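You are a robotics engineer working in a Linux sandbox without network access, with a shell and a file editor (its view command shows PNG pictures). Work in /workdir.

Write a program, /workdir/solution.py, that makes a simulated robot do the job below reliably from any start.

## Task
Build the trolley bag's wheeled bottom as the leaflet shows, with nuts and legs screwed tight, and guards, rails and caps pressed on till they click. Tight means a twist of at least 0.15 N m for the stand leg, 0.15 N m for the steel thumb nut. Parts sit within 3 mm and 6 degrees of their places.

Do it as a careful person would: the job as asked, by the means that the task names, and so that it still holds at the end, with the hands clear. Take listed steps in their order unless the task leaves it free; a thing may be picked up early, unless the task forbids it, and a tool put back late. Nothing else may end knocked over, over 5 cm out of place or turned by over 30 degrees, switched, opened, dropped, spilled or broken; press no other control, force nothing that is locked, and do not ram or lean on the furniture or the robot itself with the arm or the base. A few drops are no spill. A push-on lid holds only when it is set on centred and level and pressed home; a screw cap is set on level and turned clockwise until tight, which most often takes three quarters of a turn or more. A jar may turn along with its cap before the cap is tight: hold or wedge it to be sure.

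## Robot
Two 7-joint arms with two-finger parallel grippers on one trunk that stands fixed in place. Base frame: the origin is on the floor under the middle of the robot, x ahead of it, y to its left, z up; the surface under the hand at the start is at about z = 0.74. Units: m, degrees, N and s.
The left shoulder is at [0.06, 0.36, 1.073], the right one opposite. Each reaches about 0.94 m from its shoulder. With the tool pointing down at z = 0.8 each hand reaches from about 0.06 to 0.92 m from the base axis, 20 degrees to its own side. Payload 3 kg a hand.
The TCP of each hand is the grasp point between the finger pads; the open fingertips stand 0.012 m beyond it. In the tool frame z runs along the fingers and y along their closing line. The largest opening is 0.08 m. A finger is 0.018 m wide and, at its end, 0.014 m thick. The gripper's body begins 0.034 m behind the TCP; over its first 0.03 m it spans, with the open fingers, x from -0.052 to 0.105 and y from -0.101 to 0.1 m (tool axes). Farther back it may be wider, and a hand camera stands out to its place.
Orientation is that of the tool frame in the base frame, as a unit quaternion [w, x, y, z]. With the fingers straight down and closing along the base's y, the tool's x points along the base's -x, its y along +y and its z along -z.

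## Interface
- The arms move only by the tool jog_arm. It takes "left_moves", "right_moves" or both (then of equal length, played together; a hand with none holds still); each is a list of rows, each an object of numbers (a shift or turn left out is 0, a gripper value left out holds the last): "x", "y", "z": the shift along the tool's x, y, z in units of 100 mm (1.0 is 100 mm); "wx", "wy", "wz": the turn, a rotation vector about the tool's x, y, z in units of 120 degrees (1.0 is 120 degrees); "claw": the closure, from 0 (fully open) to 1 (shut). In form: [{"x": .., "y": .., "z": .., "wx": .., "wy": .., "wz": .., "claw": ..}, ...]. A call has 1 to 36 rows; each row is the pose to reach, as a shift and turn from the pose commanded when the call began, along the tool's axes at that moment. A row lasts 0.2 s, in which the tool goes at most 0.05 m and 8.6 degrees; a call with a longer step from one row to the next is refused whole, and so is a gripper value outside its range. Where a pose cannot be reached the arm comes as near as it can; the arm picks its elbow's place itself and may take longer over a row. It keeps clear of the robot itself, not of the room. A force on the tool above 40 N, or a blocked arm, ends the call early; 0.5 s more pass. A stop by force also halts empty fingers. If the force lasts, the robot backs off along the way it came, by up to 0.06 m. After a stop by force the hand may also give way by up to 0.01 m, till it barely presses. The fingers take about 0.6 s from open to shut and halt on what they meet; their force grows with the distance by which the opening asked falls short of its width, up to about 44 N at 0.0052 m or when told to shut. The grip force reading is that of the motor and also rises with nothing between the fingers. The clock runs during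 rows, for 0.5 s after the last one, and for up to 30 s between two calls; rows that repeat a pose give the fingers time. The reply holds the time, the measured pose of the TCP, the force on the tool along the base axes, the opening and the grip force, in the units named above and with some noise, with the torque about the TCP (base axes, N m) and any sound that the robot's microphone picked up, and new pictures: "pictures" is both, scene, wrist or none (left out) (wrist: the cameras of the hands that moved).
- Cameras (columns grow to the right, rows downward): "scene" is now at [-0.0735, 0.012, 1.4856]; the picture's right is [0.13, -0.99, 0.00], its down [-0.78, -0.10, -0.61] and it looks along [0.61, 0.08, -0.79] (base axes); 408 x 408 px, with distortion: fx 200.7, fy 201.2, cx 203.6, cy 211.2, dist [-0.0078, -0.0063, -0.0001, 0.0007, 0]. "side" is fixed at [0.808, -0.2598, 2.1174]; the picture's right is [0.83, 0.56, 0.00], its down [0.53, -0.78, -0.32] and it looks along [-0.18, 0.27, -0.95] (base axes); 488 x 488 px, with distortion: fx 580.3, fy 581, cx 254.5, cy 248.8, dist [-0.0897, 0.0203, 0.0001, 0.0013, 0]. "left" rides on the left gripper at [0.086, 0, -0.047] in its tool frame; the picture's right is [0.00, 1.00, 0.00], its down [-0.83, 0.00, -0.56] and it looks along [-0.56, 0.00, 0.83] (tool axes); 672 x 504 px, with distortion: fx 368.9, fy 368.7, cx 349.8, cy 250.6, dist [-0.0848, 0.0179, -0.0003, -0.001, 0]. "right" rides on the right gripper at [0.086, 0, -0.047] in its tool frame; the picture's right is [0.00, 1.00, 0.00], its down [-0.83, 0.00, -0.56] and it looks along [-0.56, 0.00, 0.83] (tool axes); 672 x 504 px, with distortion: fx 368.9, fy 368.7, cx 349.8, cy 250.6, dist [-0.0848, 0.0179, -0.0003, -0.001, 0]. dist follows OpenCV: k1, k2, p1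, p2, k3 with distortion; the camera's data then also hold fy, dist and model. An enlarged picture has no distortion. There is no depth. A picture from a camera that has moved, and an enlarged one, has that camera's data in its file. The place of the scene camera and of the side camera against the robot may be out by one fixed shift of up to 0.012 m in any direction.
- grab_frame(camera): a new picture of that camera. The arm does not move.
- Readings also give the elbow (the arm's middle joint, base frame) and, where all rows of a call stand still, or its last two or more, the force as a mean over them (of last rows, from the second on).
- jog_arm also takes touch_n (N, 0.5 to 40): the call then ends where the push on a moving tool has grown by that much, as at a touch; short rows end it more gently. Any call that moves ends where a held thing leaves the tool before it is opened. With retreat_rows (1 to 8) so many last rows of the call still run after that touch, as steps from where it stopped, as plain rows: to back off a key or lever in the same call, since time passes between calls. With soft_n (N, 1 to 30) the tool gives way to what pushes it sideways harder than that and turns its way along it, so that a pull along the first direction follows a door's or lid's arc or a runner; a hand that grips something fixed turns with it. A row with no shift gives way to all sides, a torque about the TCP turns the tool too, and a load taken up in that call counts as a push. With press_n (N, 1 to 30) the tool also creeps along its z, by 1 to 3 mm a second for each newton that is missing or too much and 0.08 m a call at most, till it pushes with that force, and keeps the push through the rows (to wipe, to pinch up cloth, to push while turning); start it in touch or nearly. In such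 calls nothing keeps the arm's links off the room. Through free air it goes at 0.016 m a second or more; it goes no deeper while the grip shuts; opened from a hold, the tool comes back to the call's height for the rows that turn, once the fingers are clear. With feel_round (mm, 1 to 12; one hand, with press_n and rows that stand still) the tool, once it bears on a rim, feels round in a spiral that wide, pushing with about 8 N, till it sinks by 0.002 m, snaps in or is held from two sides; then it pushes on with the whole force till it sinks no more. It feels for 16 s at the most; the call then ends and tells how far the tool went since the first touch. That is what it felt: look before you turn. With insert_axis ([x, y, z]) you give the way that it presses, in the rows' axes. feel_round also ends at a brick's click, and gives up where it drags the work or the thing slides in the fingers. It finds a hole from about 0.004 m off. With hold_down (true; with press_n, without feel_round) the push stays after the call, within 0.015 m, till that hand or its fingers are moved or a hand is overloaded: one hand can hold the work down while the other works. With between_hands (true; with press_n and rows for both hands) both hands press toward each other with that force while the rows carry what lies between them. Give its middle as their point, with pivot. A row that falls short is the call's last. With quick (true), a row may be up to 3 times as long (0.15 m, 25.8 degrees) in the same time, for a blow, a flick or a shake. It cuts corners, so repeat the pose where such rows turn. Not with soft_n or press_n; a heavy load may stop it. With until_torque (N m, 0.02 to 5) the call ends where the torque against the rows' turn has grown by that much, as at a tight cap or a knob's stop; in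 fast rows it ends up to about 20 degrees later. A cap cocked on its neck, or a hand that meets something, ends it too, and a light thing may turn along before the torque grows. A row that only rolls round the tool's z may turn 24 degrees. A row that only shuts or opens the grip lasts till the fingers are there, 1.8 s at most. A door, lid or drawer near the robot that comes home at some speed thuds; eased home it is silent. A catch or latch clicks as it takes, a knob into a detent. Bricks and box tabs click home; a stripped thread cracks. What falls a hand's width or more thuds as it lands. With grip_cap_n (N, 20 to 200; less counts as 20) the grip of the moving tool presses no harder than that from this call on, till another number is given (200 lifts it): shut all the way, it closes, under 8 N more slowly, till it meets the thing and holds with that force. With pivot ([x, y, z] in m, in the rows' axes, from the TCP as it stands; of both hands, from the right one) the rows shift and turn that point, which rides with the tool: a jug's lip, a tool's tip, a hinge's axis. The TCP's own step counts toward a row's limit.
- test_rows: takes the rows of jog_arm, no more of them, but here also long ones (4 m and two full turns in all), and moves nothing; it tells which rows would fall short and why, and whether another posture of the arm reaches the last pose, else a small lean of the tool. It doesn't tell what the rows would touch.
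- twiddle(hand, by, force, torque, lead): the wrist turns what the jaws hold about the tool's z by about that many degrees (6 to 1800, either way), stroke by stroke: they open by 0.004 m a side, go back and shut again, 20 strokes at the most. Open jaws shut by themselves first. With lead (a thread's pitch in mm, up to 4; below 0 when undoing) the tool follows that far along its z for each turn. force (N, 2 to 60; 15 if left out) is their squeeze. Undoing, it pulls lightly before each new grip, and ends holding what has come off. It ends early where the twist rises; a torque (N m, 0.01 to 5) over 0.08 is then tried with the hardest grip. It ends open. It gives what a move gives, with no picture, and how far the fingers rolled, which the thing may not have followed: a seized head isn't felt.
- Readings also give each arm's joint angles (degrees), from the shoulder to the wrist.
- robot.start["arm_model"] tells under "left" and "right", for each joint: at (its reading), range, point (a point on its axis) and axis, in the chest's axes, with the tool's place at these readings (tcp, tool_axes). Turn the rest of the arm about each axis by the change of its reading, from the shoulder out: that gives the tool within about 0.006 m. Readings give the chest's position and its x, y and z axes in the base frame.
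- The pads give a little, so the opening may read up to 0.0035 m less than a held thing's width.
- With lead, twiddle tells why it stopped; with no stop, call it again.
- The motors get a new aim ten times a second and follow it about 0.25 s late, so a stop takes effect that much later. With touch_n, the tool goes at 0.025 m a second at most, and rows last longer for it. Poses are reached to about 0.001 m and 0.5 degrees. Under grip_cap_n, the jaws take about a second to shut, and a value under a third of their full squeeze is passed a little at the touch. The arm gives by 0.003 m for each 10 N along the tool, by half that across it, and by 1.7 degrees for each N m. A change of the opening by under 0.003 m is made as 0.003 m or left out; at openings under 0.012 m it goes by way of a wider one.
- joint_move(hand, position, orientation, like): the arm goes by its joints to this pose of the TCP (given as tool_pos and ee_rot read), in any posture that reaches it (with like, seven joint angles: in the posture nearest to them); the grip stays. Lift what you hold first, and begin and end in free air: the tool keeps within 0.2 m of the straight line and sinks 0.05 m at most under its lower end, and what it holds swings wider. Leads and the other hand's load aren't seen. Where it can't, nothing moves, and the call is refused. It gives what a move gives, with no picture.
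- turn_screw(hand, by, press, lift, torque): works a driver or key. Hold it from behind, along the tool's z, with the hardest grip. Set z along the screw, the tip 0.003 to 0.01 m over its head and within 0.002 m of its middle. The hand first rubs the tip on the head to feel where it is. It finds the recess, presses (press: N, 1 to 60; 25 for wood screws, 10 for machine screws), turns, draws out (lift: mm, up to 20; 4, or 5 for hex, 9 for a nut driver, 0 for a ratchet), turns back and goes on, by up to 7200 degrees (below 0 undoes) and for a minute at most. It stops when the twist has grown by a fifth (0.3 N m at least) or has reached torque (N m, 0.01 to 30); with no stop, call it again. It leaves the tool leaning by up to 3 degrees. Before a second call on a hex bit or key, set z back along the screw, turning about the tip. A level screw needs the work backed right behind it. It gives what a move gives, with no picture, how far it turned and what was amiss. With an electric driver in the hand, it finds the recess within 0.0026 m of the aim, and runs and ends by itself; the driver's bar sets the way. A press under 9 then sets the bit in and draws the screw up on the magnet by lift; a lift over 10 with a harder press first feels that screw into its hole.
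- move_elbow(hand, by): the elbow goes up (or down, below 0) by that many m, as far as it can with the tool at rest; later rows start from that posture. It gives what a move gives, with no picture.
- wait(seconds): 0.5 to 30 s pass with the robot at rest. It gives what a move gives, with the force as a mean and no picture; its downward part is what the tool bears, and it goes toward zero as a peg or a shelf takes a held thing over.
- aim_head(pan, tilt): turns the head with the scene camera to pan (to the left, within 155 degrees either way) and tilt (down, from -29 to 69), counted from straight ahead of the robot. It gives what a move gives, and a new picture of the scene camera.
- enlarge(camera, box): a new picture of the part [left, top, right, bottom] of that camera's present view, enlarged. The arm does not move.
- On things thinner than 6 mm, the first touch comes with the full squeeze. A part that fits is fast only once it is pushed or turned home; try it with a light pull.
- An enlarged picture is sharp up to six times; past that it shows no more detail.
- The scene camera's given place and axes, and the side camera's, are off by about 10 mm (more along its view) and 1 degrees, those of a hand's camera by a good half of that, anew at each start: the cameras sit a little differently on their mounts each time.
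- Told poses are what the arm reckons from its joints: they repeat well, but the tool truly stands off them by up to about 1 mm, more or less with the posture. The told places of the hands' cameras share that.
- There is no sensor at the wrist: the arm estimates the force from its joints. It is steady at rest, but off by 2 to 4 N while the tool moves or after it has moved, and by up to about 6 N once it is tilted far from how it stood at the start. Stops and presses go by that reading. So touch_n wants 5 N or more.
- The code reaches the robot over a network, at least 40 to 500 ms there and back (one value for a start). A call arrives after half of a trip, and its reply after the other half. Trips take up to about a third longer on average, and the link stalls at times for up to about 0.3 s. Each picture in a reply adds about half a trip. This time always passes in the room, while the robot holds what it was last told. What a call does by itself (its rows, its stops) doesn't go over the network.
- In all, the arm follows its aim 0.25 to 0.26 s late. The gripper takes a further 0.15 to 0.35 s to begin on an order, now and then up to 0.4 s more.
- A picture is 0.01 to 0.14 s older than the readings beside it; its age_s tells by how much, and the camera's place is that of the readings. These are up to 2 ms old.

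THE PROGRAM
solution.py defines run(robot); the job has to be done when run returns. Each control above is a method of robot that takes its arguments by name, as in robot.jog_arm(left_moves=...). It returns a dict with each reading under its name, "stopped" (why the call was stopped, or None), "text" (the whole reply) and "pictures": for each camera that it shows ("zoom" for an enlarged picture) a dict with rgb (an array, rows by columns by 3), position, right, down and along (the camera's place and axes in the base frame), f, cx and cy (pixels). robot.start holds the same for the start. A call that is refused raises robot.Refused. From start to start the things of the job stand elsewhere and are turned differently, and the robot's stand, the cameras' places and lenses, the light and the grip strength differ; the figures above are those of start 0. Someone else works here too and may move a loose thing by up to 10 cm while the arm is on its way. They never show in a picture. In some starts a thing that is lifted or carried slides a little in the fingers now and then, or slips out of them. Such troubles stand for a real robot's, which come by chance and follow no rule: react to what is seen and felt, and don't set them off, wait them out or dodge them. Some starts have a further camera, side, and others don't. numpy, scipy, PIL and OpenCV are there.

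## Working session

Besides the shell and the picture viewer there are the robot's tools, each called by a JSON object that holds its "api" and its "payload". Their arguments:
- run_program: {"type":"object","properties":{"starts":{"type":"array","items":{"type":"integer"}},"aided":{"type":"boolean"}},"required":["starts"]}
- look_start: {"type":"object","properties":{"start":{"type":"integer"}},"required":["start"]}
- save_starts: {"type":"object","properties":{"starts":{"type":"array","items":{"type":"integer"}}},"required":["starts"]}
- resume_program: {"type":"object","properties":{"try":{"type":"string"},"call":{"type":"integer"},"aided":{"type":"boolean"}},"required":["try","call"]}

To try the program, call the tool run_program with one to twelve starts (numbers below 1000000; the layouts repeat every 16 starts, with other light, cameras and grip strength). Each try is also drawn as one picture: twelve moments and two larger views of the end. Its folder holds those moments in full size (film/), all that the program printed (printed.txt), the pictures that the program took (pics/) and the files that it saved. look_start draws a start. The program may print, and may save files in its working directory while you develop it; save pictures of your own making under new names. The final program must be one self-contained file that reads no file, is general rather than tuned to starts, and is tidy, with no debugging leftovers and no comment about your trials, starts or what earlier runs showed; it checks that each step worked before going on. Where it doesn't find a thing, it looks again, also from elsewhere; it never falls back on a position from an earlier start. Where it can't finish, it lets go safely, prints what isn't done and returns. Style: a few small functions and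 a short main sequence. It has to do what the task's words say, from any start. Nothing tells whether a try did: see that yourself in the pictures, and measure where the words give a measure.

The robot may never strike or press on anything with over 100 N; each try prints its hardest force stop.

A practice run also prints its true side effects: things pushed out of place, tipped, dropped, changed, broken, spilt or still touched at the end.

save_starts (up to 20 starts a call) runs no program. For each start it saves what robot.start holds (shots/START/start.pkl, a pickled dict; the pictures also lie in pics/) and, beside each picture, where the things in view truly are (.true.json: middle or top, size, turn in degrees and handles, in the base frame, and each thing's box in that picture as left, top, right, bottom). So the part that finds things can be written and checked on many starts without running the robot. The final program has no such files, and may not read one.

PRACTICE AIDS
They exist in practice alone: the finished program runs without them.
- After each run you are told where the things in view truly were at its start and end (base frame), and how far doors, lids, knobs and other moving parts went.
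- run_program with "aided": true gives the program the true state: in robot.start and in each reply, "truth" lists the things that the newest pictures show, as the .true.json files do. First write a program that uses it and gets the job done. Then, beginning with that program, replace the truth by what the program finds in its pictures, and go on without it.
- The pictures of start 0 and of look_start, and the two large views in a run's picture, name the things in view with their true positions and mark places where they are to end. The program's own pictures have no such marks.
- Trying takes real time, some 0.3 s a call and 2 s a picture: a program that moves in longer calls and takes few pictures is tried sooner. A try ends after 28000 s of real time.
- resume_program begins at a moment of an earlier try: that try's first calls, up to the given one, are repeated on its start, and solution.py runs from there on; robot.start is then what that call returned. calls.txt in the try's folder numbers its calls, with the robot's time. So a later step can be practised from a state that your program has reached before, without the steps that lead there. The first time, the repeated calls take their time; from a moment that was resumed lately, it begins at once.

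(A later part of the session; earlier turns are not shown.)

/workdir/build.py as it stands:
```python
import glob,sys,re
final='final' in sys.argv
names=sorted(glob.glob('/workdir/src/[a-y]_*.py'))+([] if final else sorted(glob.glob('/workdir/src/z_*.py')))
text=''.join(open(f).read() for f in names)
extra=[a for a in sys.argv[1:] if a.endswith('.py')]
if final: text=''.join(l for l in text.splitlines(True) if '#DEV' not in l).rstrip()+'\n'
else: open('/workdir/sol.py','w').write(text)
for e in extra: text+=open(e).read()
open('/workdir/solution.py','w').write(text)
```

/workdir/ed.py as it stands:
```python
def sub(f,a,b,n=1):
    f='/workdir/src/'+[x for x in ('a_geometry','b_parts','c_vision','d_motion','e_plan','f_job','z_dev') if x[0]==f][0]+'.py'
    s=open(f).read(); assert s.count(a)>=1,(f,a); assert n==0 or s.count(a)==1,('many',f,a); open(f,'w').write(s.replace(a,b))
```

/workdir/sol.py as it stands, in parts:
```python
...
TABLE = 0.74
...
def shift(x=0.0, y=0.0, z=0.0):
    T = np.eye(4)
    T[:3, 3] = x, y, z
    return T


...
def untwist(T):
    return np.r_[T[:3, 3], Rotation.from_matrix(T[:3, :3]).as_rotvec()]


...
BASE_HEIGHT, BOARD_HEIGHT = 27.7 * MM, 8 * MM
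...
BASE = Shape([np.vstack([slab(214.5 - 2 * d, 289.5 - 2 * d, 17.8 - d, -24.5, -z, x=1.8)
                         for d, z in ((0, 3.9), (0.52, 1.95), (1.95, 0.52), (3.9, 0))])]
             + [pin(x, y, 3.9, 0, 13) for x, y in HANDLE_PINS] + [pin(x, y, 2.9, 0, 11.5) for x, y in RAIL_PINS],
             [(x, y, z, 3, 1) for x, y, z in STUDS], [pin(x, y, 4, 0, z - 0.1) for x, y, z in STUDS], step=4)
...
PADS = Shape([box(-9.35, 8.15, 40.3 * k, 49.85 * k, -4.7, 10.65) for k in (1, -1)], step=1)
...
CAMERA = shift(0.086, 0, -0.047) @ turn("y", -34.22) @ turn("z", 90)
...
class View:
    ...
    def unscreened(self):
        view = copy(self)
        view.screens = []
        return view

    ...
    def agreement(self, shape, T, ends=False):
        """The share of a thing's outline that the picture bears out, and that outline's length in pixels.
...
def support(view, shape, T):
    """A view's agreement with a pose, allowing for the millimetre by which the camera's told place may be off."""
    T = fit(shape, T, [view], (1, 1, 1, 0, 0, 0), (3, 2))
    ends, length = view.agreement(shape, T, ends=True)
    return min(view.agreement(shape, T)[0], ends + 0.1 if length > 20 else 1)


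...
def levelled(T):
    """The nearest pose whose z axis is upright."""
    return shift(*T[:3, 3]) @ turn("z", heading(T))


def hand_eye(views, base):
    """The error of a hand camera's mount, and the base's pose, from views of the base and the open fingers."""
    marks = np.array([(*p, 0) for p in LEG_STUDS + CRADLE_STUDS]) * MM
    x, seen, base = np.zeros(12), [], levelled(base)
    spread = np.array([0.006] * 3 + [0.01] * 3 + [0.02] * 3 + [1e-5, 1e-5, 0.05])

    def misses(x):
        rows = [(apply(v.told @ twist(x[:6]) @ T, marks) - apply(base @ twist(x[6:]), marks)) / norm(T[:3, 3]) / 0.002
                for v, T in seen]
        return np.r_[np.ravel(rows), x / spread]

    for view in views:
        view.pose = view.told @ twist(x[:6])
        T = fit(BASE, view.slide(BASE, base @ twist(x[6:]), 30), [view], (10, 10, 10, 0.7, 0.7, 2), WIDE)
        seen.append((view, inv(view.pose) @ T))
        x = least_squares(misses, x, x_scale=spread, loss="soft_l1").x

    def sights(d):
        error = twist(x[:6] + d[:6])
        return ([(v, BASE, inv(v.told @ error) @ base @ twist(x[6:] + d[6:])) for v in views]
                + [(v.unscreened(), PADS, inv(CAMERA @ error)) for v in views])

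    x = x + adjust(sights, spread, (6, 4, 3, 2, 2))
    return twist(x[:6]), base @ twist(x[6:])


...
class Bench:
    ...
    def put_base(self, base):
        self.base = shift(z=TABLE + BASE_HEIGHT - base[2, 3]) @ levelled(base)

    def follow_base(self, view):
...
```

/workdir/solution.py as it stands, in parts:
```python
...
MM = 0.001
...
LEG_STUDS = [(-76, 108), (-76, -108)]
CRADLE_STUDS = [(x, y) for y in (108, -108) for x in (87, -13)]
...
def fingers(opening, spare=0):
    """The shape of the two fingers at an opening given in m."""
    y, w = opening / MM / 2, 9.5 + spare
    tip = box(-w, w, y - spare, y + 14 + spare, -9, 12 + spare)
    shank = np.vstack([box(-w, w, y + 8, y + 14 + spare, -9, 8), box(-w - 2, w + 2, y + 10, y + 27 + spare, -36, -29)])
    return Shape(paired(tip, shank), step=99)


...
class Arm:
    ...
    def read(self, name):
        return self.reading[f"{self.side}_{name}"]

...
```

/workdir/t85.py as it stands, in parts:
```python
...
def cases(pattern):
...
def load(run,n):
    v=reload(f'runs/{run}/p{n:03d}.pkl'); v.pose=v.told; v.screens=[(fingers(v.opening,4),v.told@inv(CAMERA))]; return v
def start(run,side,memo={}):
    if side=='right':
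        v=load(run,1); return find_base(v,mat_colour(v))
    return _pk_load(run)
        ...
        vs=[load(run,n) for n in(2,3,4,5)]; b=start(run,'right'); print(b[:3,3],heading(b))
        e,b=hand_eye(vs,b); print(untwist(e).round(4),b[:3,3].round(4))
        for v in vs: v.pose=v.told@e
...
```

View /workdir/v/a.png

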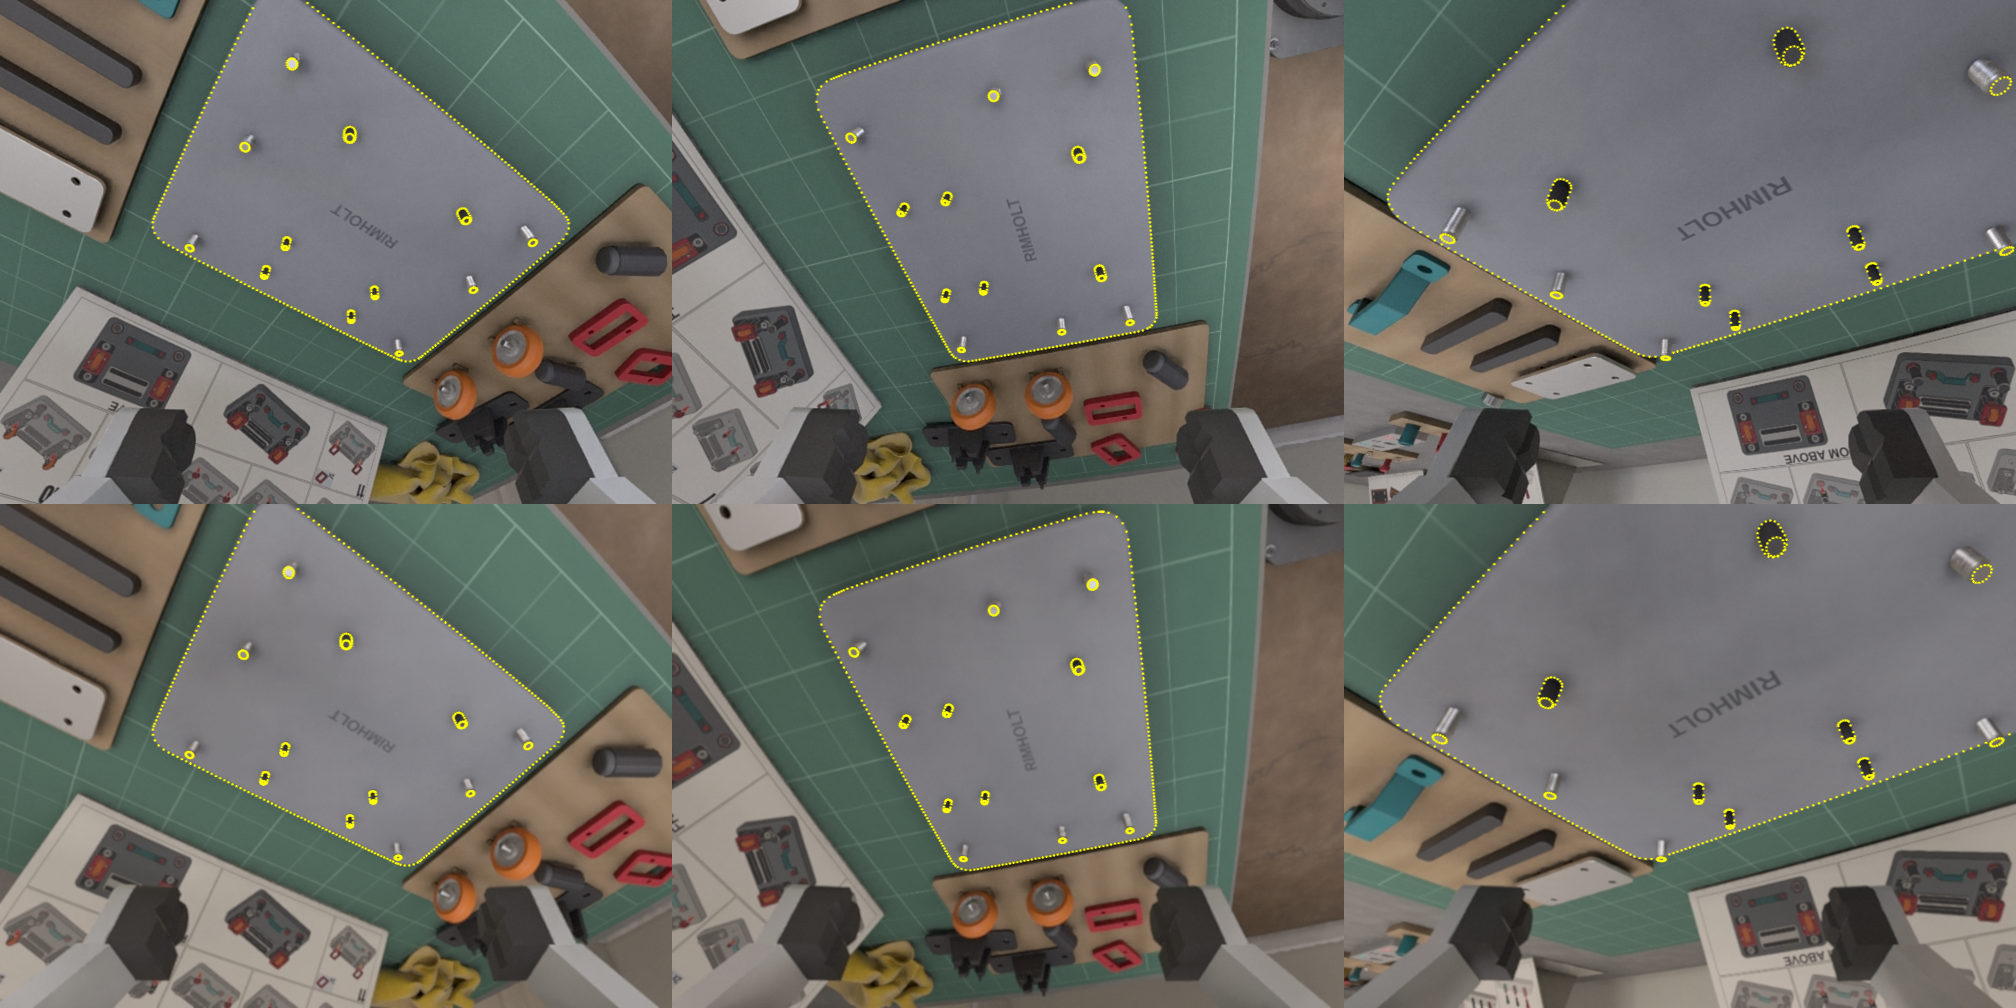

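```bash
cd /workdir && cat > t86.py <<'E'
from t85 import *
import inspect as I_
from importlib import import_module
src=import_module('inspect').getsource(sol.hand_eye)
def variant(sz):
    s=src.replace("levelled(base)\n","shift(z=TABLE + BASE_HEIGHT - base[2, 3]) @ levelled(base)\n").replace("[0.02] * 3 + [1e-5",f"[0.02, 0.02, {sz}] + [1e-5")
    g=dict(vars(sol)); exec(s,g); return g['hand_eye']
V={'old':sol.hand_eye,'1mm':variant(0.001),'.5':variant(0.0005)}
for pat in sys.argv[1:]:
  for run,side,ns,line,_ in cases(pat):
    try: vs=[load(run,n) for n in ns]; b0=start(run,side)
    except Exception as e: print(run,side,'skip',type(e).__name__); continue
    if b0 is None: continue
    out=[];e0=None
    for k,f in V.items():
        e,b=f(vs,b0); e0=e if e0 is None else e0
        for v in vs: v.pose=v.told@e
        ag=np.mean([v.agreement(BASE,b)[0] for v in vs]); pad=np.mean([v.unscreened().agreement(PADS,v.told@inv(CAMERA))[0] for v in vs])
        out.append(f"{k}: z{b[2,3]*1e3:.1f} a{ag:.2f} p{pad:.2f} d{norm((e-e0)[:3,3])*1e3:.1f}")
    print(run[:3],run[9:],side[0],' | '.join(out),flush=True)
E
export OMP_NUM_THREADS=1; (timeout 500 python3 t86.py '046_*' '044_*' > o1.txt 2>&1 &  timeout 500 python3 t86.py '039_*' '*start102' '*start54' '*start38' '*start22' > o2.txt 2>&1; wait); cat o1.txt o2.txt
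```

```text
046 132 r old: z767.2 a0.85 p0.49 d0.0 | 1mm: z767.2 a0.85 p0.50 d0.0 | .5: z767.2 a0.85 p0.50 d0.0
046 132 l old: z768.8 a0.88 p0.59 d0.0 | 1mm: z768.8 a0.88 p0.59 d0.0 | .5: z768.7 a0.88 p0.60 d0.0
046 134 r old: z762.4 a0.77 p0.39 d0.0 | 1mm: z764.0 a0.81 p0.40 d1.6 | .5: z766.6 a0.82 p0.56 d4.2
046 134 l old: z767.0 a0.74 p0.46 d0.0 | 1mm: z766.8 a0.73 p0.47 d0.2 | .5: z766.8 a0.73 p0.47 d0.2
046 150 r old: z763.4 a0.71 p0.31 d0.0 | 1mm: z765.5 a0.75 p0.34 d2.1 | .5: z766.8 a0.76 p0.51 d3.4
046 150 l old: z768.5 a0.85 p0.55 d0.0 | 1mm: z768.5 a0.85 p0.55 d0.0 | .5: z768.5 a0.85 p0.56 d0.0
046 90 r old: z766.9 a0.87 p0.59 d0.0 | 1mm: z766.9 a0.87 p0.59 d0.0 | .5: z766.9 a0.87 p0.59 d0.0
046 90 l old: z768.7 a0.88 p0.59 d0.0 | 1mm: z768.7 a0.88 p0.59 d0.0 | .5: z768.7 a0.88 p0.59 d0.0
044 80 r old: z766.8 a0.88 p0.58 d0.0 | 1mm: z766.8 a0.88 p0.58 d0.0 | .5: z766.8 a0.88 p0.58 d0.0
044 80 l old: z769.4 a0.79 p0.56 d0.0 | 1mm: z769.4 a0.79 p0.56 d0.0 | .5: z769.4 a0.79 p0.56 d0.0
044 81 r old: z767.4 a0.89 p0.57 d0.0 | 1mm: z767.4 a0.89 p0.57 d0.0 | .5: z767.4 a0.89 p0.57 d0.0
044 81 l old: z768.5 a0.89 p0.60 d0.0 | 1mm: z768.5 a0.89 p0.60 d0.0 | .5: z768.5 a0.89 p0.61 d0.0
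044 82 r old: z767.4 a0.90 p0.63 d0.0 | 1mm: z767.4 a0.90 p0.63 d0.0 | .5: z767.4 a0.90 p0.63 d0.0
044 82 l old: z768.8 a0.88 p0.58 d0.0 | 1mm: z768.8 a0.88 p0.58 d0.0 | .5: z768.8 a0.88 p0.58 d0.0
044 83 r old: z766.5 a0.89 p0.58 d0.0 | 1mm: z766.5 a0.89 p0.58 d0.0 | .5: z766.5 a0.89 p0.58 d0.0
044 83 l old: z768.2 a0.89 p0.58 d0.0 | 1mm: z768.2 a0.89 p0.58 d0.0 | .5: z768.1 a0.89 p0.58 d0.0
044 84 r old: z767.3 a0.84 p0.49 d0.0 | 1mm: z767.3 a0.84 p0.49 d0.0 | .5: z767.3 a0.84 p0.49 d0.0
044 84 l old: z769.2 a0.85 p0.56 d0.0 | 1mm: z769.2 a0.85 p0.56 d0.0 | .5: z769.2 a0.85 p0.56 d0.0
044 85 r old: z766.9 a0.85 p0.57 d0.0 | 1mm: z766.9 a0.85 p0.57 d0.0 | .5: z766.9 a0.85 p0.57 d0.0
044 85 l old: z768.3 a0.83 p0.55 d0.0 | 1mm: z768.3 a0.83 p0.54 d0.0 | .5: z768.3 a0.83 p0.54 d0.0
044 86 r old: z767.1 a0.81 p0.50 d0.0 | 1mm: z767.1 a0.80 p0.50 d0.0 | .5: z767.1 a0.81 p0.50 d0.0
044 86 l old: z768.0 a0.87 p0.58 d0.0 | 1mm: z768.0 a0.87 p0.58 d0.0 | .5: z768.0 a0.87 p0.58 d0.0
044 87 r old: z766.6 a0.87 p0.57 d0.0 | 1mm: z766.6 a0.87 p0.57 d0.0 | .5: z766.6 a0.87 p0.57 d0.0
044 87 l old: z768.5 a0.87 p0.65 d0.0 | 1mm: z768.5 a0.87 p0.65 d0.0 | .5: z768.5 a0.87 p0.65 d0.0
044 88 r old: z767.0 a0.84 p0.58 d0.0 | 1mm: z767.0 a0.84 p0.58 d0.0 | .5: z767.0 a0.84 p0.58 d0.0
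044 88 l old: z768.6 a0.77 p0.59 d0.0 | 1mm: z768.6 a0.77 p0.60 d0.0 | .5: z768.6 a0.77 p0.59 d0.0
044 89 r old: z766.8 a0.86 p0.54 d0.0 | 1mm: z766.8 a0.86 p0.54 d0.0 | .5: z766.8 a0.86 p0.54 d0.0
044 89 l old: z768.3 a0.87 p0.59 d0.0 | 1mm: z768.3 a0.87 p0.59 d0.0 | .5: z768.3 a0.87 p0.59 d0.0
044 92 r old: z767.0 a0.87 p0.57 d0.0 | 1mm: z767.0 a0.87 p0.57 d0.0 | .5: z767.0 a0.87 p0.57 d0.0
044 92 l old: z769.7 a0.82 p0.52 d0.0 | 1mm: z769.7 a0.82 p0.52 d0.0 | .5: z769.7 a0.82 p0.52 d0.0
044 94 r old: z766.8 a0.85 p0.57 d0.0 | 1mm: z766.8 a0.85 p0.57 d0.0 | .5: z766.8 a0.85 p0.57 d0.0
044 94 l old: z768.6 a0.88 p0.62 d0.0 | 1mm: z768.6 a0.88 p0.62 d0.0 | .5: z768.6 a0.88 p0.62 d0.0
039 65 r old: z766.5 a0.88 p0.58 d0.0 | 1mm: z766.6 a0.88 p0.58 d0.0 | .5: z766.6 a0.88 p0.58 d0.0
039 65 l old: z765.1 a0.72 p0.44 d0.0 | 1mm: z765.2 a0.72 p0.42 d0.1 | .5: z765.3 a0.72 p0.42 d0.3
039 66 r old: z767.1 a0.89 p0.59 d0.0 | 1mm: z767.1 a0.89 p0.59 d0.0 | .5: z767.1 a0.89 p0.59 d0.0
039 66 l old: z769.2 a0.86 p0.59 d0.0 | 1mm: z769.2 a0.86 p0.59 d0.0 | .5: z769.2 a0.86 p0.59 d0.0
039 67 r old: z767.1 a0.87 p0.59 d0.0 | 1mm: z767.1 a0.87 p0.59 d0.0 | .5: z767.1 a0.87 p0.59 d0.0
039 67 l old: z768.2 a0.82 p0.55 d0.0 | 1mm: z768.2 a0.82 p0.55 d0.0 | .5: z768.2 a0.82 p0.55 d0.0
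039 69 r old: z766.2 a0.86 p0.57 d0.0 | 1mm: z766.2 a0.86 p0.57 d0.0 | .5: z766.2 a0.86 p0.57 d0.0
039 69 l old: z768.1 a0.86 p0.60 d0.0 | 1mm: z768.2 a0.86 p0.60 d0.0 | .5: z768.2 a0.86 p0.60 d0.0
039 71 r old: z766.4 a0.87 p0.58 d0.0 | 1mm: z766.4 a0.87 p0.58 d0.0 | .5: z766.4 a0.87 p0.58 d0.0
039 71 l old: z768.6 a0.88 p0.60 d0.0 | 1mm: z768.6 a0.88 p0.60 d0.0 | .5: z768.6 a0.88 p0.60 d0.0
039 72 r old: z767.1 a0.86 p0.61 d0.0 | 1mm: z767.1 a0.86 p0.61 d0.0 | .5: z767.1 a0.86 p0.61 d0.0
039 72 l old: z768.4 a0.88 p0.59 d0.0 | 1mm: z768.4 a0.88 p0.59 d0.0 | .5: z768.4 a0.88 p0.59 d0.0
039 74 r old: z767.3 a0.87 p0.57 d0.0 | 1mm: z767.3 a0.87 p0.57 d0.0 | .5: z767.3 a0.87 p0.57 d0.0
039 74 l old: z768.4 a0.86 p0.58 d0.0 | 1mm: z768.4 a0.86 p0.58 d0.0 | .5: z768.4 a0.86 p0.58 d0.0
039 75 r old: z767.7 a0.84 p0.54 d0.0 | 1mm: z767.7 a0.84 p0.54 d0.0 | .5: z767.7 a0.84 p0.54 d0.0
039 75 l old: z768.6 a0.83 p0.54 d0.0 | 1mm: z768.6 a0.83 p0.54 d0.0 | .5: z768.6 a0.83 p0.54 d0.0
039 76 r old: z767.1 a0.87 p0.56 d0.0 | 1mm: z767.1 a0.87 p0.56 d0.0 | .5: z767.1 a0.87 p0.56 d0.0
039 76 l old: z777.2 a0.64 p0.18 d0.0 | 1mm: z768.4 a0.85 p0.59 d10.1 | .5: z768.4 a0.85 p0.59 d10.1
039 76 l old: z768.3 a0.87 p0.60 d0.0 | 1mm: z768.2 a0.87 p0.60 d0.0 | .5: z768.2 a0.87 p0.60 d0.0
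039 77 r old: z766.9 a0.89 p0.57 d0.0 | 1mm: z766.9 a0.89 p0.57 d0.0 | .5: z766.9 a0.89 p0.57 d0.0
039 77 l old: z768.5 a0.88 p0.58 d0.0 | 1mm: z768.5 a0.88 p0.58 d0.0 | .5: z768.5 a0.88 p0.58 d0.0
039 78 r old: z767.6 a0.86 p0.60 d0.0 | 1mm: z767.6 a0.86 p0.60 d0.0 | .5: z767.6 a0.86 p0.60 d0.0
039 78 l old: z768.4 a0.83 p0.59 d0.0 | 1mm: z768.4 a0.83 p0.59 d0.0 | .5: z768.4 a0.83 p0.59 d0.0
039 79 r old: z767.8 a0.81 p0.43 d0.0 | 1mm: z767.0 a0.83 p0.51 d1.1 | .5: z767.0 a0.83 p0.51 d1.1
039 79 l old: z768.8 a0.86 p0.60 d0.0 | 1mm: z768.8 a0.86 p0.60 d0.0 | .5: z768.8 a0.86 p0.60 d0.0
033 102 r old: z767.4 a0.84 p0.52 d0.0 | 1mm: z767.4 a0.84 p0.52 d0.0 | .5: z767.4 a0.84 p0.52 d0.0
033 102 l old: z769.4 a0.87 p0.60 d0.0 | 1mm: z769.4 a0.87 p0.60 d0.0 | .5: z769.4 a0.87 p0.60 d0.0
034 54 r old: z767.0 a0.88 p0.57 d0.0 | 1mm: z767.0 a0.88 p0.57 d0.0 | .5: z767.0 a0.88 p0.57 d0.0
034 54 l old: z768.4 a0.88 p0.57 d0.0 | 1mm: z768.4 a0.88 p0.57 d0.0 | .5: z768.4 a0.88 p0.57 d0.0
024 38 r old: z767.3 a0.86 p0.56 d0.0 | 1mm: z767.3 a0.86 p0.56 d0.0 | .5: z767.3 a0.86 p0.56 d0.0
024 38 l old: z768.2 a0.90 p0.62 d0.0 | 1mm: z768.2 a0.90 p0.62 d0.0 | .5: z768.2 a0.90 p0.62 d0.0
022 22 r old: z766.7 a0.88 p0.59 d0.0 | 1mm: z766.7 a0.88 p0.59 d0.0 | .5: z766.7 a0.88 p0.59 d0.0
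022 22 l old: z769.4 a0.87 p0.54 d0.0 | 1mm: z769.4 a0.87 p0.54 d0.0 | .5: z769.4 a0.87 p0.54 d0.0
022 22 l old: z769.3 a0.86 p0.54 d0.0 | 1mm: z769.3 a0.86 p0.54 d0.0 | .5: z769.3 a0.86 p0.54 d0.0
```

```bash
cd /workdir && cat > t87.py <<'E'
from t85 import *
from importlib import import_module
src=import_module('inspect').getsource(sol.hand_eye)
def variant(*subs):
    s=src.replace("levelled(base)\n","shift(z=TABLE + BASE_HEIGHT - base[2, 3]) @ levelled(base)\n").replace("[0.02] * 3 + [1e-5","[0.02, 0.02, 5e-4] + [1e-5")
    for a,b in subs:
        assert a in s; s=s.replace(a,b)
    g=dict(vars(sol)); exec(s,g); return g['hand_eye']
V={'.5':variant(),'wide':variant(("(6, 4, 3, 2, 2)","(12, 9, 6, 4, 3, 2, 2)")),'twice':variant(("for view in views:","for view in views * 2:"),("seen.append((view, inv(view.pose) @ T))","seen = seen[-3:] + [(view, inv(view.pose) @ T)]")),
 'both':variant(("(6, 4, 3, 2, 2)","(12, 9, 6, 4, 3, 2, 2)"),("for view in views:","for view in views * 2:"),("seen.append((view, inv(view.pose) @ T))","seen = seen[-3:] + [(view, inv(view.pose) @ T)]"))}
for pat in sys.argv[1:]:
  for run,side,ns,line,_ in cases(pat):
    try: vs=[load(run,n) for n in ns]; b0=start(run,side)
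    except Exception as e: continue
    if b0 is None: continue
    out=[];e0=None;flag=False
    for k,f in V.items():
        e,b=f(vs,b0); e0=e if e0 is None else e0
        for v in vs: v.pose=v.told@e
        ag=[v.agreement(BASE,b)[0] for v in vs]; pad=np.mean([v.unscreened().agreement(PADS,v.told@inv(CAMERA))[0] for v in vs])
        out.append(f"{k}: z{b[2,3]*1e3:.1f} a{np.mean(ag):.2f}/{min(ag):.2f} p{pad:.2f} d{norm((e-e0)[:3,3])*1e3:.1f}")
        flag|=norm((e-e0)[:3,3])>3e-4 or np.mean(ag)<.78
    print('*' if flag else ' ',run[:3],run[9:],side[0],' | '.join(out),flush=True)
E
export OMP_NUM_THREADS=1; (timeout 500 python3 t87.py '046_*' '044_*' '034_*' '027_*' > o1.txt 2>&1 &  timeout 500 python3 t87.py '039_*' '035_*' '033_*' > o2.txt 2>&1; wait); cat o1.txt o2.txt | grep -v '^  '; cat o1.txt o2.txt | wc -l
```

```text
* 046 134 l .5: z766.8 a0.73/0.37 p0.47 d0.0 | wide: z765.6 a0.73/0.30 p0.57 d1.5 | twice: z766.9 a0.73/0.39 p0.47 d0.1 | both: z765.6 a0.73/0.31 p0.56 d1.4
* 046 150 r .5: z766.8 a0.76/0.72 p0.51 d0.0 | wide: z766.8 a0.76/0.71 p0.51 d0.0 | twice: z766.8 a0.77/0.72 p0.51 d0.0 | both: z766.8 a0.76/0.71 p0.51 d0.0
* 044 88 l .5: z768.6 a0.77/0.52 p0.59 d0.0 | wide: z768.6 a0.77/0.52 p0.60 d0.0 | twice: z768.6 a0.77/0.52 p0.60 d0.0 | both: z768.6 a0.77/0.52 p0.60 d0.0
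* 039 65 l .5: z765.3 a0.72/0.45 p0.42 d0.0 | wide: z764.3 a0.73/0.37 p0.48 d2.8 | twice: z765.7 a0.73/0.48 p0.37 d0.7 | both: z764.5 a0.73/0.38 p0.48 d2.9
* 035 63 r .5: z778.1 a0.42/0.07 p0.22 d0.0 | wide: z778.3 a0.40/0.08 p0.22 d2.9 | twice: z767.0 a0.86/0.84 p0.58 d17.0 | both: z767.0 a0.86/0.84 p0.58 d17.0
* 033 112 l .5: z766.8 a0.78/0.56 p0.45 d0.0 | wide: z766.7 a0.77/0.55 p0.47 d0.2 | twice: z766.8 a0.77/0.56 p0.46 d0.1 | both: z766.6 a0.77/0.55 p0.48 d0.3
125
```

```bash
cd /workdir && cat > t88.py <<'E'
import sys; sys.argv=sys.argv[:1]
from t87 import *
f=V['.5']
for pat,sd in(('046_start134','left'),('039_start65','left'),('044_start88','left'),('033_start112','left'),('046_start150','right'),('044_start80','left')):
  for run,side,ns,line,_ in cases(pat):
    if side!=sd: continue
    vs=[load(run,n) for n in ns]; b0=start(run,side); print(run,[v.p['age_s'] for v in vs],[ (v.p['tool'][:3,3]-(v.told@inv(CAMERA))[:3,3]).round(4) for v in vs][-1])
    for k in(None,0,1,2,3):
        e,b=f([v for i,v in enumerate(vs) if i!=k],b0)
        for v in vs: v.pose=v.told@e
        print('  ',k,(b[:3,3]*1e3).round(1),(untwist(e)*1e3).round(1),np.round([v.agreement(BASE,b)[0] for v in vs],2),np.round([support(v,BASE,b) for v in vs],2),round(np.mean([v.unscreened().agreement(PADS,v.told@inv(CAMERA))[0] for v in vs]),2))
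E
python3 t88.py; sed -n 14,30p runs/039_start65/log.txt | cut -c1-150
```

```text
046_start134 [0.04, 0.032, 0.043, 0.035] [0. 0. 0.]
   None [730.2 120.7 766.8] [  0.5  -1.8 -15.3  -6.    7.2  10.7] [0.85 0.87 0.85 0.37] [0.89 0.9  0.87 0.77] 0.47
   0 [728.  121.4 767.8] [-3.1  4.2 -8.9 22.2  5.4 12.5] [0.27 0.41 0.43 0.27] [0.34 0.41 0.43 0.28] 0.26
   1 [732.2 121.7 769.4] [ -4.6   2.1 -15.7   1.1  28.5   1.8] [0.63 0.53 0.44 0.49] [0.75 0.73 0.6  0.72] 0.18
   2 [730.6 120.4 767.3] [  0.   -3.8 -15.7 -12.5   9.1  15.9] [0.76 0.89 0.36 0.66] [0.9  0.91 0.85 0.79] 0.38
   3 [730.5 121.  765.4] [ -0.2  -2.8 -14.   -8.3  10.2   5.2] [0.86 0.9  0.88 0.28] [0.91 0.9  0.89 0.62] 0.6
039_start65 [0.037, 0.018, 0.033, 0.025] [0. 0. 0.]
   None [628.8 -78.8 765.3] [  2.4   1.3 -16.   11.    6.2  -7.2] [0.78 0.86 0.79 0.45] [0.86 0.86 0.8  0.79] 0.42
   0 [623.6 -86.1 768.8] [ -8.5  -3.4   0.8  -6.2   8.  -24.3] [0.14 0.47 0.51 0.14] [0.15 0.48 0.51 0.21] 0.24
   1 [633.2 -82.4 768.9] [-11.7  -6.8 -13.3 -27.   50.7  -3.3] [0.57 0.17 0.41 0.38] [0.58 0.22 0.46 0.42] 0.15
   2 [628.9 -79.5 765.2] [  2.8   0.7 -15.4   8.7   5.3  -2.6] [0.73 0.84 0.43 0.48] [0.86 0.88 0.82 0.8 ] 0.47
   3 [628.8 -78.8 765. ] [  2.4   1.1 -15.9  10.3   6.6  -7.7] [0.83 0.86 0.79 0.39] [0.86 0.87 0.81 0.8 ] 0.43
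044_start88 [0.032, 0.015, 0.037, 0.031] [0. 0. 0.]
   None [628.   69.4 768.6] [ 3.9  1.4 -4.1  1.7 -2.8 -2.4] [0.85 0.89 0.82 0.52] [0.91 0.91 0.84 0.8 ] 0.59
   0 [627.9  69.3 768.7] [ 3.9  1.3 -4.1  1.2 -2.3 -2.5] [0.74 0.87 0.8  0.6 ] [0.9  0.92 0.84 0.83] 0.6
   1 [627.5  69.4 768.5] [ 3.9  1.6 -4.2  4.2 -1.9 -1.9] [0.73 0.49 0.83 0.71] [0.9  0.91 0.84 0.83] 0.59
   2 [628.2  69.3 768.5] [ 4.   1.3 -4.1  1.3 -2.9 -1.4] [0.84 0.91 0.72 0.55] [0.9  0.92 0.84 0.82] 0.58
   3 [628.1  69.5 768.5] [ 3.8  1.4 -4.1  1.6 -2.2 -3.7] [0.88 0.91 0.8  0.44] [0.91 0.91 0.84 0.81] 0.6
033_start112 [0.017, 0.04, 0.048, 0.039] [0. 0. 0.]
   None [577.5 120.3 766.8] [ -2.4   0.7 -14.6  10.1  -3.9   9.9] [0.8  0.9  0.85 0.56] [0.91 0.91 0.87 0.8 ] 0.45
   0 [577.7 120.3 766.9] [ -2.9   0.8 -14.7  11.   -2.3   8. ] [0.65 0.89 0.84 0.59] [0.9  0.91 0.86 0.79] 0.41
   1 [577.4 120.1 767.7] [ -3.    0.  -15.6   7.2  -2.6   9.7] [0.86 0.9  0.87 0.67] [0.91 0.91 0.88 0.82] 0.37
   2 [577.6 120.1 767.6] [ -2.8   0.3 -15.1   8.1  -2.6   8.7] [0.82 0.89 0.77 0.62] [0.91 0.91 0.88 0.81] 0.33
   3 [577.7 120.5 766.2] [ -2.9   0.9 -14.1  10.6  -1.8   8.2] [0.8  0.88 0.83 0.47] [0.9  0.91 0.86 0.63] 0.56
046_start150 [0.037, 0.045, 0.041, 0.032] [0. 0. 0.]
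   None [727.5 118.6 766.8] [ 3.8 -1.1  1.   1.8  7.6 -1.8] [0.72 0.76 0.81 0.77] [0.74 0.82 0.85 0.78] 0.51
   0 [727.5 118.6 766.9] [ 3.9 -1.1  1.   2.   7.2 -1.4] [0.7  0.76 0.83 0.76] [0.74 0.82 0.85 0.79] 0.51
   1 [727.6 118.5 766.9] [ 3.9 -1.2  1.1  1.1  7.1 -1.3] [0.71 0.73 0.83 0.77] [0.74 0.82 0.85 0.79] 0.51
   2 [727.2 118.6 766.3] [ 3.7 -1.   1.   3.2  8.7 -1.8] [0.73 0.79 0.6  0.78] [0.73 0.82 0.85 0.78] 0.51
   3 [727.4 118.6 766.9] [ 3.8 -1.1  1.   2.1  8.  -2.2] [0.7  0.76 0.83 0.75] [0.74 0.82 0.84 0.78] 0.51
044_start80 [0.034, 0.033, 0.044, 0.042] [0. 0. 0.]
   None [578.6 120.8 769.4] [ -5.9   1.9 -12.7   2.4   2.8   1. ] [0.8  0.88 0.88 0.6 ] [0.9  0.91 0.89 0.87] 0.56
   0 [578.5 120.7 769.6] [ -5.9   1.8 -12.8   1.7   3.1   1.1] [0.68 0.88 0.86 0.66] [0.9  0.91 0.89 0.87] 0.55
   1 [578.3 120.4 769.4] [ -5.7   2.  -12.8   4.3   1.1   2.6] [0.78 0.62 0.88 0.72] [0.9  0.91 0.89 0.85] 0.54
   2 [578.9 120.8 769.4] [ -5.7   1.9 -12.8   2.2   2.5   4.2] [0.79 0.9  0.63 0.68] [0.9  0.91 0.89 0.87] 0.5
   3 [578.8 121.  769.3] [ -6.2   1.9 -12.6   2.3   3.7  -0.8] [0.84 0.9  0.87 0.54] [0.9  0.91 0.89 0.86] 0.56
   . 26.4 r 7  [ 711.  -104.9 1033.1] [21.6 13.4  0.4] [-0.6, -1.1, 1.2] -0.05 0.08 J 17 41 8 62 -4 91 2 E 1.26
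   picture 6 survey
   . 29.9 r 9  [ 701.7 -378.4 1034.6] [-1.7 12.7  0.2] [-0.9, -0.3, -0.3] -0.02 0.08 J -1 26 -1 85 1 81 0 E 1.32
   picture 7 survey
   . 32.5 r 5  [ 570.1 -379.7 1031.1] [-2.2 25.  -0.4] [-0.2, -0.2, -0.4] 0.05 0.08 J -1 11 -2 108 0 86 0 E 1.37
   picture 8 survey
   . 35.3 r 8  [ 359.2 -560.2  999. ] [-20.1   0.2   0.2] [-1.0, 1.2, -1.5] 0.31 0.08 J -18 -29 -17 158 -10 50 -6 E 1.39
   . 39.5 l 17  [605.6 -57.8 994.4] [-37.6  13.2  -0.1] [-0.3, -0.5, 0.9] 0.08 0.08 J 27 39 16 72 -9 84 5 E 1.27
   picture 9 cal
   . 43.2 l 13  [ 594.3 -102.   991.1] [-107.2   25.     0. ] [-1.3, 0.1, 1.0] 0.1 0.08 J 34 42 19 68 -34 87 -50 E 1.25
   picture 10 cal
   . 48.5 l 21  [623.6 -48.2 889.4] [32.6 10.3 -0.1] [-0.9, -0.1, 1.3] 0.1 0.08 J 29 39 6 87 7 58 63 E 1.26
   . 49.4 l 1  [623.2 -48.2 887.8] [32.6 10.   0.4] [-1.4, -0.7, 1.1] 0.07 0.08 J 29 40 6 87 6 58 63 E 1.26
   picture 11 cal
   . 53.2 l 14  [553.2 -17.4 923.2] [-37.4 -15.3   0.2] [-1.7, -1.2, -0.9] 0.05 0.08 J 23 18 14 123 -10 24 8 E 1.35
   picture 12 cal
cal left [ 0.0022  0.0012 -0.0159  0.0107  0.0071 -0.009 ] [ 0.6288 -0.0788  0.7651] [0.79, 0.86, 0.8, 0.44]
```

```bash
cd /workdir && python3 - <<'E'
from ed import sub
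sub('c','''    """The error of a hand camera's mount, and the base's pose, from views of the base and the open fingers."""
    marks = np.array([(*p, 0) for p in LEG_STUDS + CRADLE_STUDS]) * MM
    x, seen, base = np.zeros(12), [], levelled(base)
    spread = np.array([0.006] * 3 + [0.01] * 3 + [0.02] * 3 + [1e-5, 1e-5, 0.05])''',
'''    """The error of a hand camera's mount, and the base's pose, from views of the base and the open fingers."""
    marks = np.array([(*p, 0) for p in LEG_STUDS + CRADLE_STUDS]) * MM
    x, seen, base = np.zeros(12), [], on_table(base)
    spread = np.array([0.006] * 3 + [0.01] * 3 + [0.02, 0.02, 0.0005] + [1e-5, 1e-5, 0.05])''')
sub('c','''def hand_eye(views, base):''','''def on_table(base):
    """The nearest pose in which the base stands on the table."""
    return shift(z=TABLE + BASE_HEIGHT - base[2, 3]) @ levelled(base)


def hand_eye(views, base):''')
sub('c','''        self.base = shift(z=TABLE + BASE_HEIGHT - base[2, 3]) @ levelled(base)''','''        self.base = on_table(base)''')
E
python3 build.py; cp final_045.py solution.py; diff -r src src_045; grep -v -E "^   \. |^base |^held|^lowered|^taken|^gap|^loose|^tight|^idle|^cost|^host" runs/046_start132/log.txt | grep -v -E "picture [0-9]+ (screw|tighten|cal)" | awk '/STATE 2 /{p=1} /STATE 6 /{p=0} p' | sed -E 's/^   picture /p/' | cut -c1-230 | awk '{ if ($0 ~ /^p[0-9]/) printf "%s; ", $0; else print }' | head -90
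```

```text
diff -r src/c_vision.py src_045/c_vision.py
244,248d243
< def on_table(base):
<     """The nearest pose in which the base stands on the table."""
<     return shift(z=TABLE + BASE_HEIGHT - base[2, 3]) @ levelled(base)
< 
< 
252,253c247,248
<     x, seen, base = np.zeros(12), [], on_table(base)
<     spread = np.array([0.006] * 3 + [0.01] * 3 + [0.02, 0.02, 0.0005] + [1e-5, 1e-5, 0.05])
---
>     x, seen, base = np.zeros(12), [], levelled(base)
>     spread = np.array([0.006] * 3 + [0.01] * 3 + [0.02] * 3 + [1e-5, 1e-5, 0.05])
488c483
<         self.base = on_table(base)
---
>         self.base = shift(z=TABLE + BASE_HEIGHT - base[2, 3]) @ levelled(base)
STATE 2 158.1
p26 inspect nut; p27 inspect nut; measure nut [ 548.8 -510.9  743.9] 0.0 0.75 [0.76, 0.75]
plan right True [-88.  -0.   0.] [30. -0.  0.] [ 87. 108.   5.] 0 0 60 False
p28 over nut; measure nut [ 547.9 -510.6  745.2] 0.0 0.64 [0.76, 0.64, 0.66]
p29 hover nut; p30 set nut; p56 check nut; STATE 3 498.3
p57 inspect nut; p58 inspect nut; measure nut [ 604.5 -460.6  751.8] 0.0 0.66 [0.78, 0.66]
plan right True [-5. -0.  0.] [30. -0.  0.] [-13. 108.   5.] 0 0 60 False
p59 over nut; measure nut [ 604.3 -460.5  752.3] 0.0 0.58 [0.78, 0.66, 0.58]
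p60 hover nut; p61 set nut; p86 check nut; STATE 4 826.3
p87 inspect nut; p88 inspect nut; measure nut [ 723.  -496.4  749.1] 18.4 0.61 [0.65, 0.61]
plan right True [43. -6.  9.] [14. 10.  0.] [  87. -108.    5.] 0 1.2000000000000002 45 False
p89 over nut; measure nut [ 723.3 -496.4  749. ] 21.3 0.61 [0.63, 0.61, 0.62]
p90 hover nut; p91 set nut; p118 check nut; STATE 5 1295.4
p119 inspect nut; p120 inspect nut; searching 0.18
measure nut [ 409.3 -254.   769.1] 107.0 0.22 [0.22, 0.38]
TROUBLE the nut is not where it was seen
p121 base again; p122 seat; p123 seat; p124 survey; p125 survey; p126 survey; p127 survey; p128 survey; p129 survey; p130 survey; p131 survey; [('nut', 0.48, 97), ('kick plate', 0.79, 2), ('rail', 0.9, 5), ('rail', 0.79, 18), ('handle', 0.74, 1), ('cap', 0.83, 0), ('cap', 0.78, 1), ('collar', 0.82, 16), ('collar', 0.75, 3), ('leg', 0.85, 95), ('leg', 0.73, 94), ('wheel',
p132 hunt nut; p133 hunt nut; hunt nut [ 716. -189.  783.] [ 747. -258.  773.] 81 0.29
p134 hunt nut; p135 hunt nut; hunt nut [ 723. -137.  783.] [ 773. -158.  863.] 126 0.49
p136 hunt nut; p137 hunt nut; hunt nut [ 669. -159.  783.] [ 716. -191.  784.] 29 0.33
p138 hunt nut; p139 hunt nut; hunt nut [716. -56. 783.] [703.  49. 797.] 45 0.33
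p140 hunt nut; p141 hunt nut; hunt nut [ 575. -158.  783.] [ 573. -249.  777.] 107 0.29
p142 inspect nut; p143 inspect nut; searching 0.13
measure nut [ 774.7 -170.6  917.8] 90.3 0.32 [0.73, 0.32]
TROUBLE the nut is not where it was seen
p144 base again; p145 seat; p146 seat; p147 survey; p148 survey; p149 survey; p150 survey; p151 survey; p152 survey; p153 survey; p154 survey; p155 survey; p156 survey; [('kick plate', 0.79, 1), ('rail', 0.87, 2), ('rail', 0.71, 2), ('handle', 0.85, 0), ('cap', 0.85, 1), ('cap', 0.85, 1), ('collar', 0.79, 4), ('collar', 0.77, 18), ('leg', 0.88, 94), ('leg', 0.79, 92), ('wheel', 0.89, 3), ('wheel'
p157 hunt nut; p158 hunt nut; hunt nut [ 716. -189.  783.] [ 736. -262.  754.] 76 0.3
p159 hunt nut; p160 hunt nut; hunt nut [ 674. -161.  783.] [ 713. -189.  815.] 117 0.41
p161 hunt nut; p162 hunt nut; hunt nut [ 717. -131.  783.] [ 834. -147.  796.] 135 0.35
p163 hunt nut; p164 hunt nut; hunt nut [ 635. -221.  783.] [ 629. -245.  791.] 83 0.28
p165 hunt nut; p166 hunt nut; hunt nut [715. -53. 783.] [824. -52. 796.] 74 0.27
p167 hunt nut; p168 hunt nut; hunt nut [ 574. -154.  783.] [ 556. -259.  754.] 121 0.23
TROUBLE no nut is to be seen
p169 base again; p170 seat; p171 seat; p172 survey; p173 survey; p174 survey; p175 survey; p176 survey; p177 survey; p178 survey; p179 survey; p180 survey; p181 survey; [('nut', 0.55, 83), ('kick plate', 0.87, 2), ('rail', 0.9, 3), ('rail', 0.86, 3), ('handle', 0.73, 1), ('cap', 0.82, 2), ('cap', 0.81, 1), ('collar', 0.8, 16), ('collar', 0.71, 7), ('leg', 0.87, 94), ('leg', 0.79, 95), ('wheel', 0
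p182 inspect nut; p183 inspect nut; searching 0.22
measure nut [ 463.2 -487.1  750.9] 150.2 0.68 [0.68, 0.7]
plan right False [50. 31. -9.] [179. -30.  -0.] [-80.   0.  12.] 90 0 0 False
p184 over nut; measure nut [ 463.2 -487.1  751.1] 149.1 0.6 [0.66, 0.71, 0.6]
p185 hover nut; p186 inspect nut; p187 inspect nut; searching 0.22
measure nut [545.  -83.3 779.3] 92.3 0.36 [0.36, 0.53]
TROUBLE the nut is not where it was seen
p188 base again; p189 seat; p190 seat; p191 survey; p192 survey; p193 survey; p194 survey; p195 survey; p196 survey; p197 survey; p198 survey; p199 survey; p200 survey; [('nut', 0.58, 91), ('kick plate', 0.69, 3), ('rail', 0.88, 3), ('rail', 0.85, 1), ('handle', 0.73, 0), ('cap', 0.84, 2), ('cap', 0.77, 1), ('collar', 0.73, 5), ('collar', 0.68, 15), ('leg', 0.82, 92), ('leg', 0.8, 94), ('wheel', 
p201 inspect nut; p202 inspect nut; searching 0.37
measure nut [544.5 -84.9 780.1] 88.2 0.44 [0.44, 0.51]
plan right False [177. -28.  -0.] [134.  60.   0.] [-86.   0.   0.] 0 1.2000000000000002 0 False
p203 over nut; searching 0.44
measure nut [544.7 -84.3 779.4] 89.0 0.44 [0.44, 0.5, 0.51]
p204 hover nut; p205 inspect nut; p206 inspect nut; measure nut [545.8 -80.2 772.2] 0.0 0.56 [0.77, 0.56]
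plan right True [ 8. -0.  0.] [29. -0.  0.] [ -13. -108.    5.] 0 0 45 False
p207 over nut; measure nut [546.  -80.8 772.5] 0.0 0.53 [0.77, 0.53, 0.66]
p208 hover nut; p209 set nut; p234 check nut; 
```

```bash
cd /workdir && python3 - <<'E'
from ed import sub
sub('f','ATTEMPTS = 8','ATTEMPTS = 10')
E
python3 build.py final && python3 -c "import ast;ast.parse(open('solution.py').read())" && diff final_045.py solution.py; cp solution.py final_047.py
```

```text
608a609,613
> def on_table(base):
>     """The nearest pose in which the base stands on the table."""
>     return shift(z=TABLE + BASE_HEIGHT - base[2, 3]) @ levelled(base)
> 
> 
612,613c617,618
<     x, seen, base = np.zeros(12), [], levelled(base)
<     spread = np.array([0.006] * 3 + [0.01] * 3 + [0.02] * 3 + [1e-5, 1e-5, 0.05])
---
>     x, seen, base = np.zeros(12), [], on_table(base)
>     spread = np.array([0.006] * 3 + [0.01] * 3 + [0.02, 0.02, 0.0005] + [1e-5, 1e-5, 0.05])
848c853
<         self.base = shift(z=TABLE + BASE_HEIGHT - base[2, 3]) @ levelled(base)
---
>         self.base = on_table(base)
1368c1373
< ATTEMPTS = 8
---
> ATTEMPTS = 10
```

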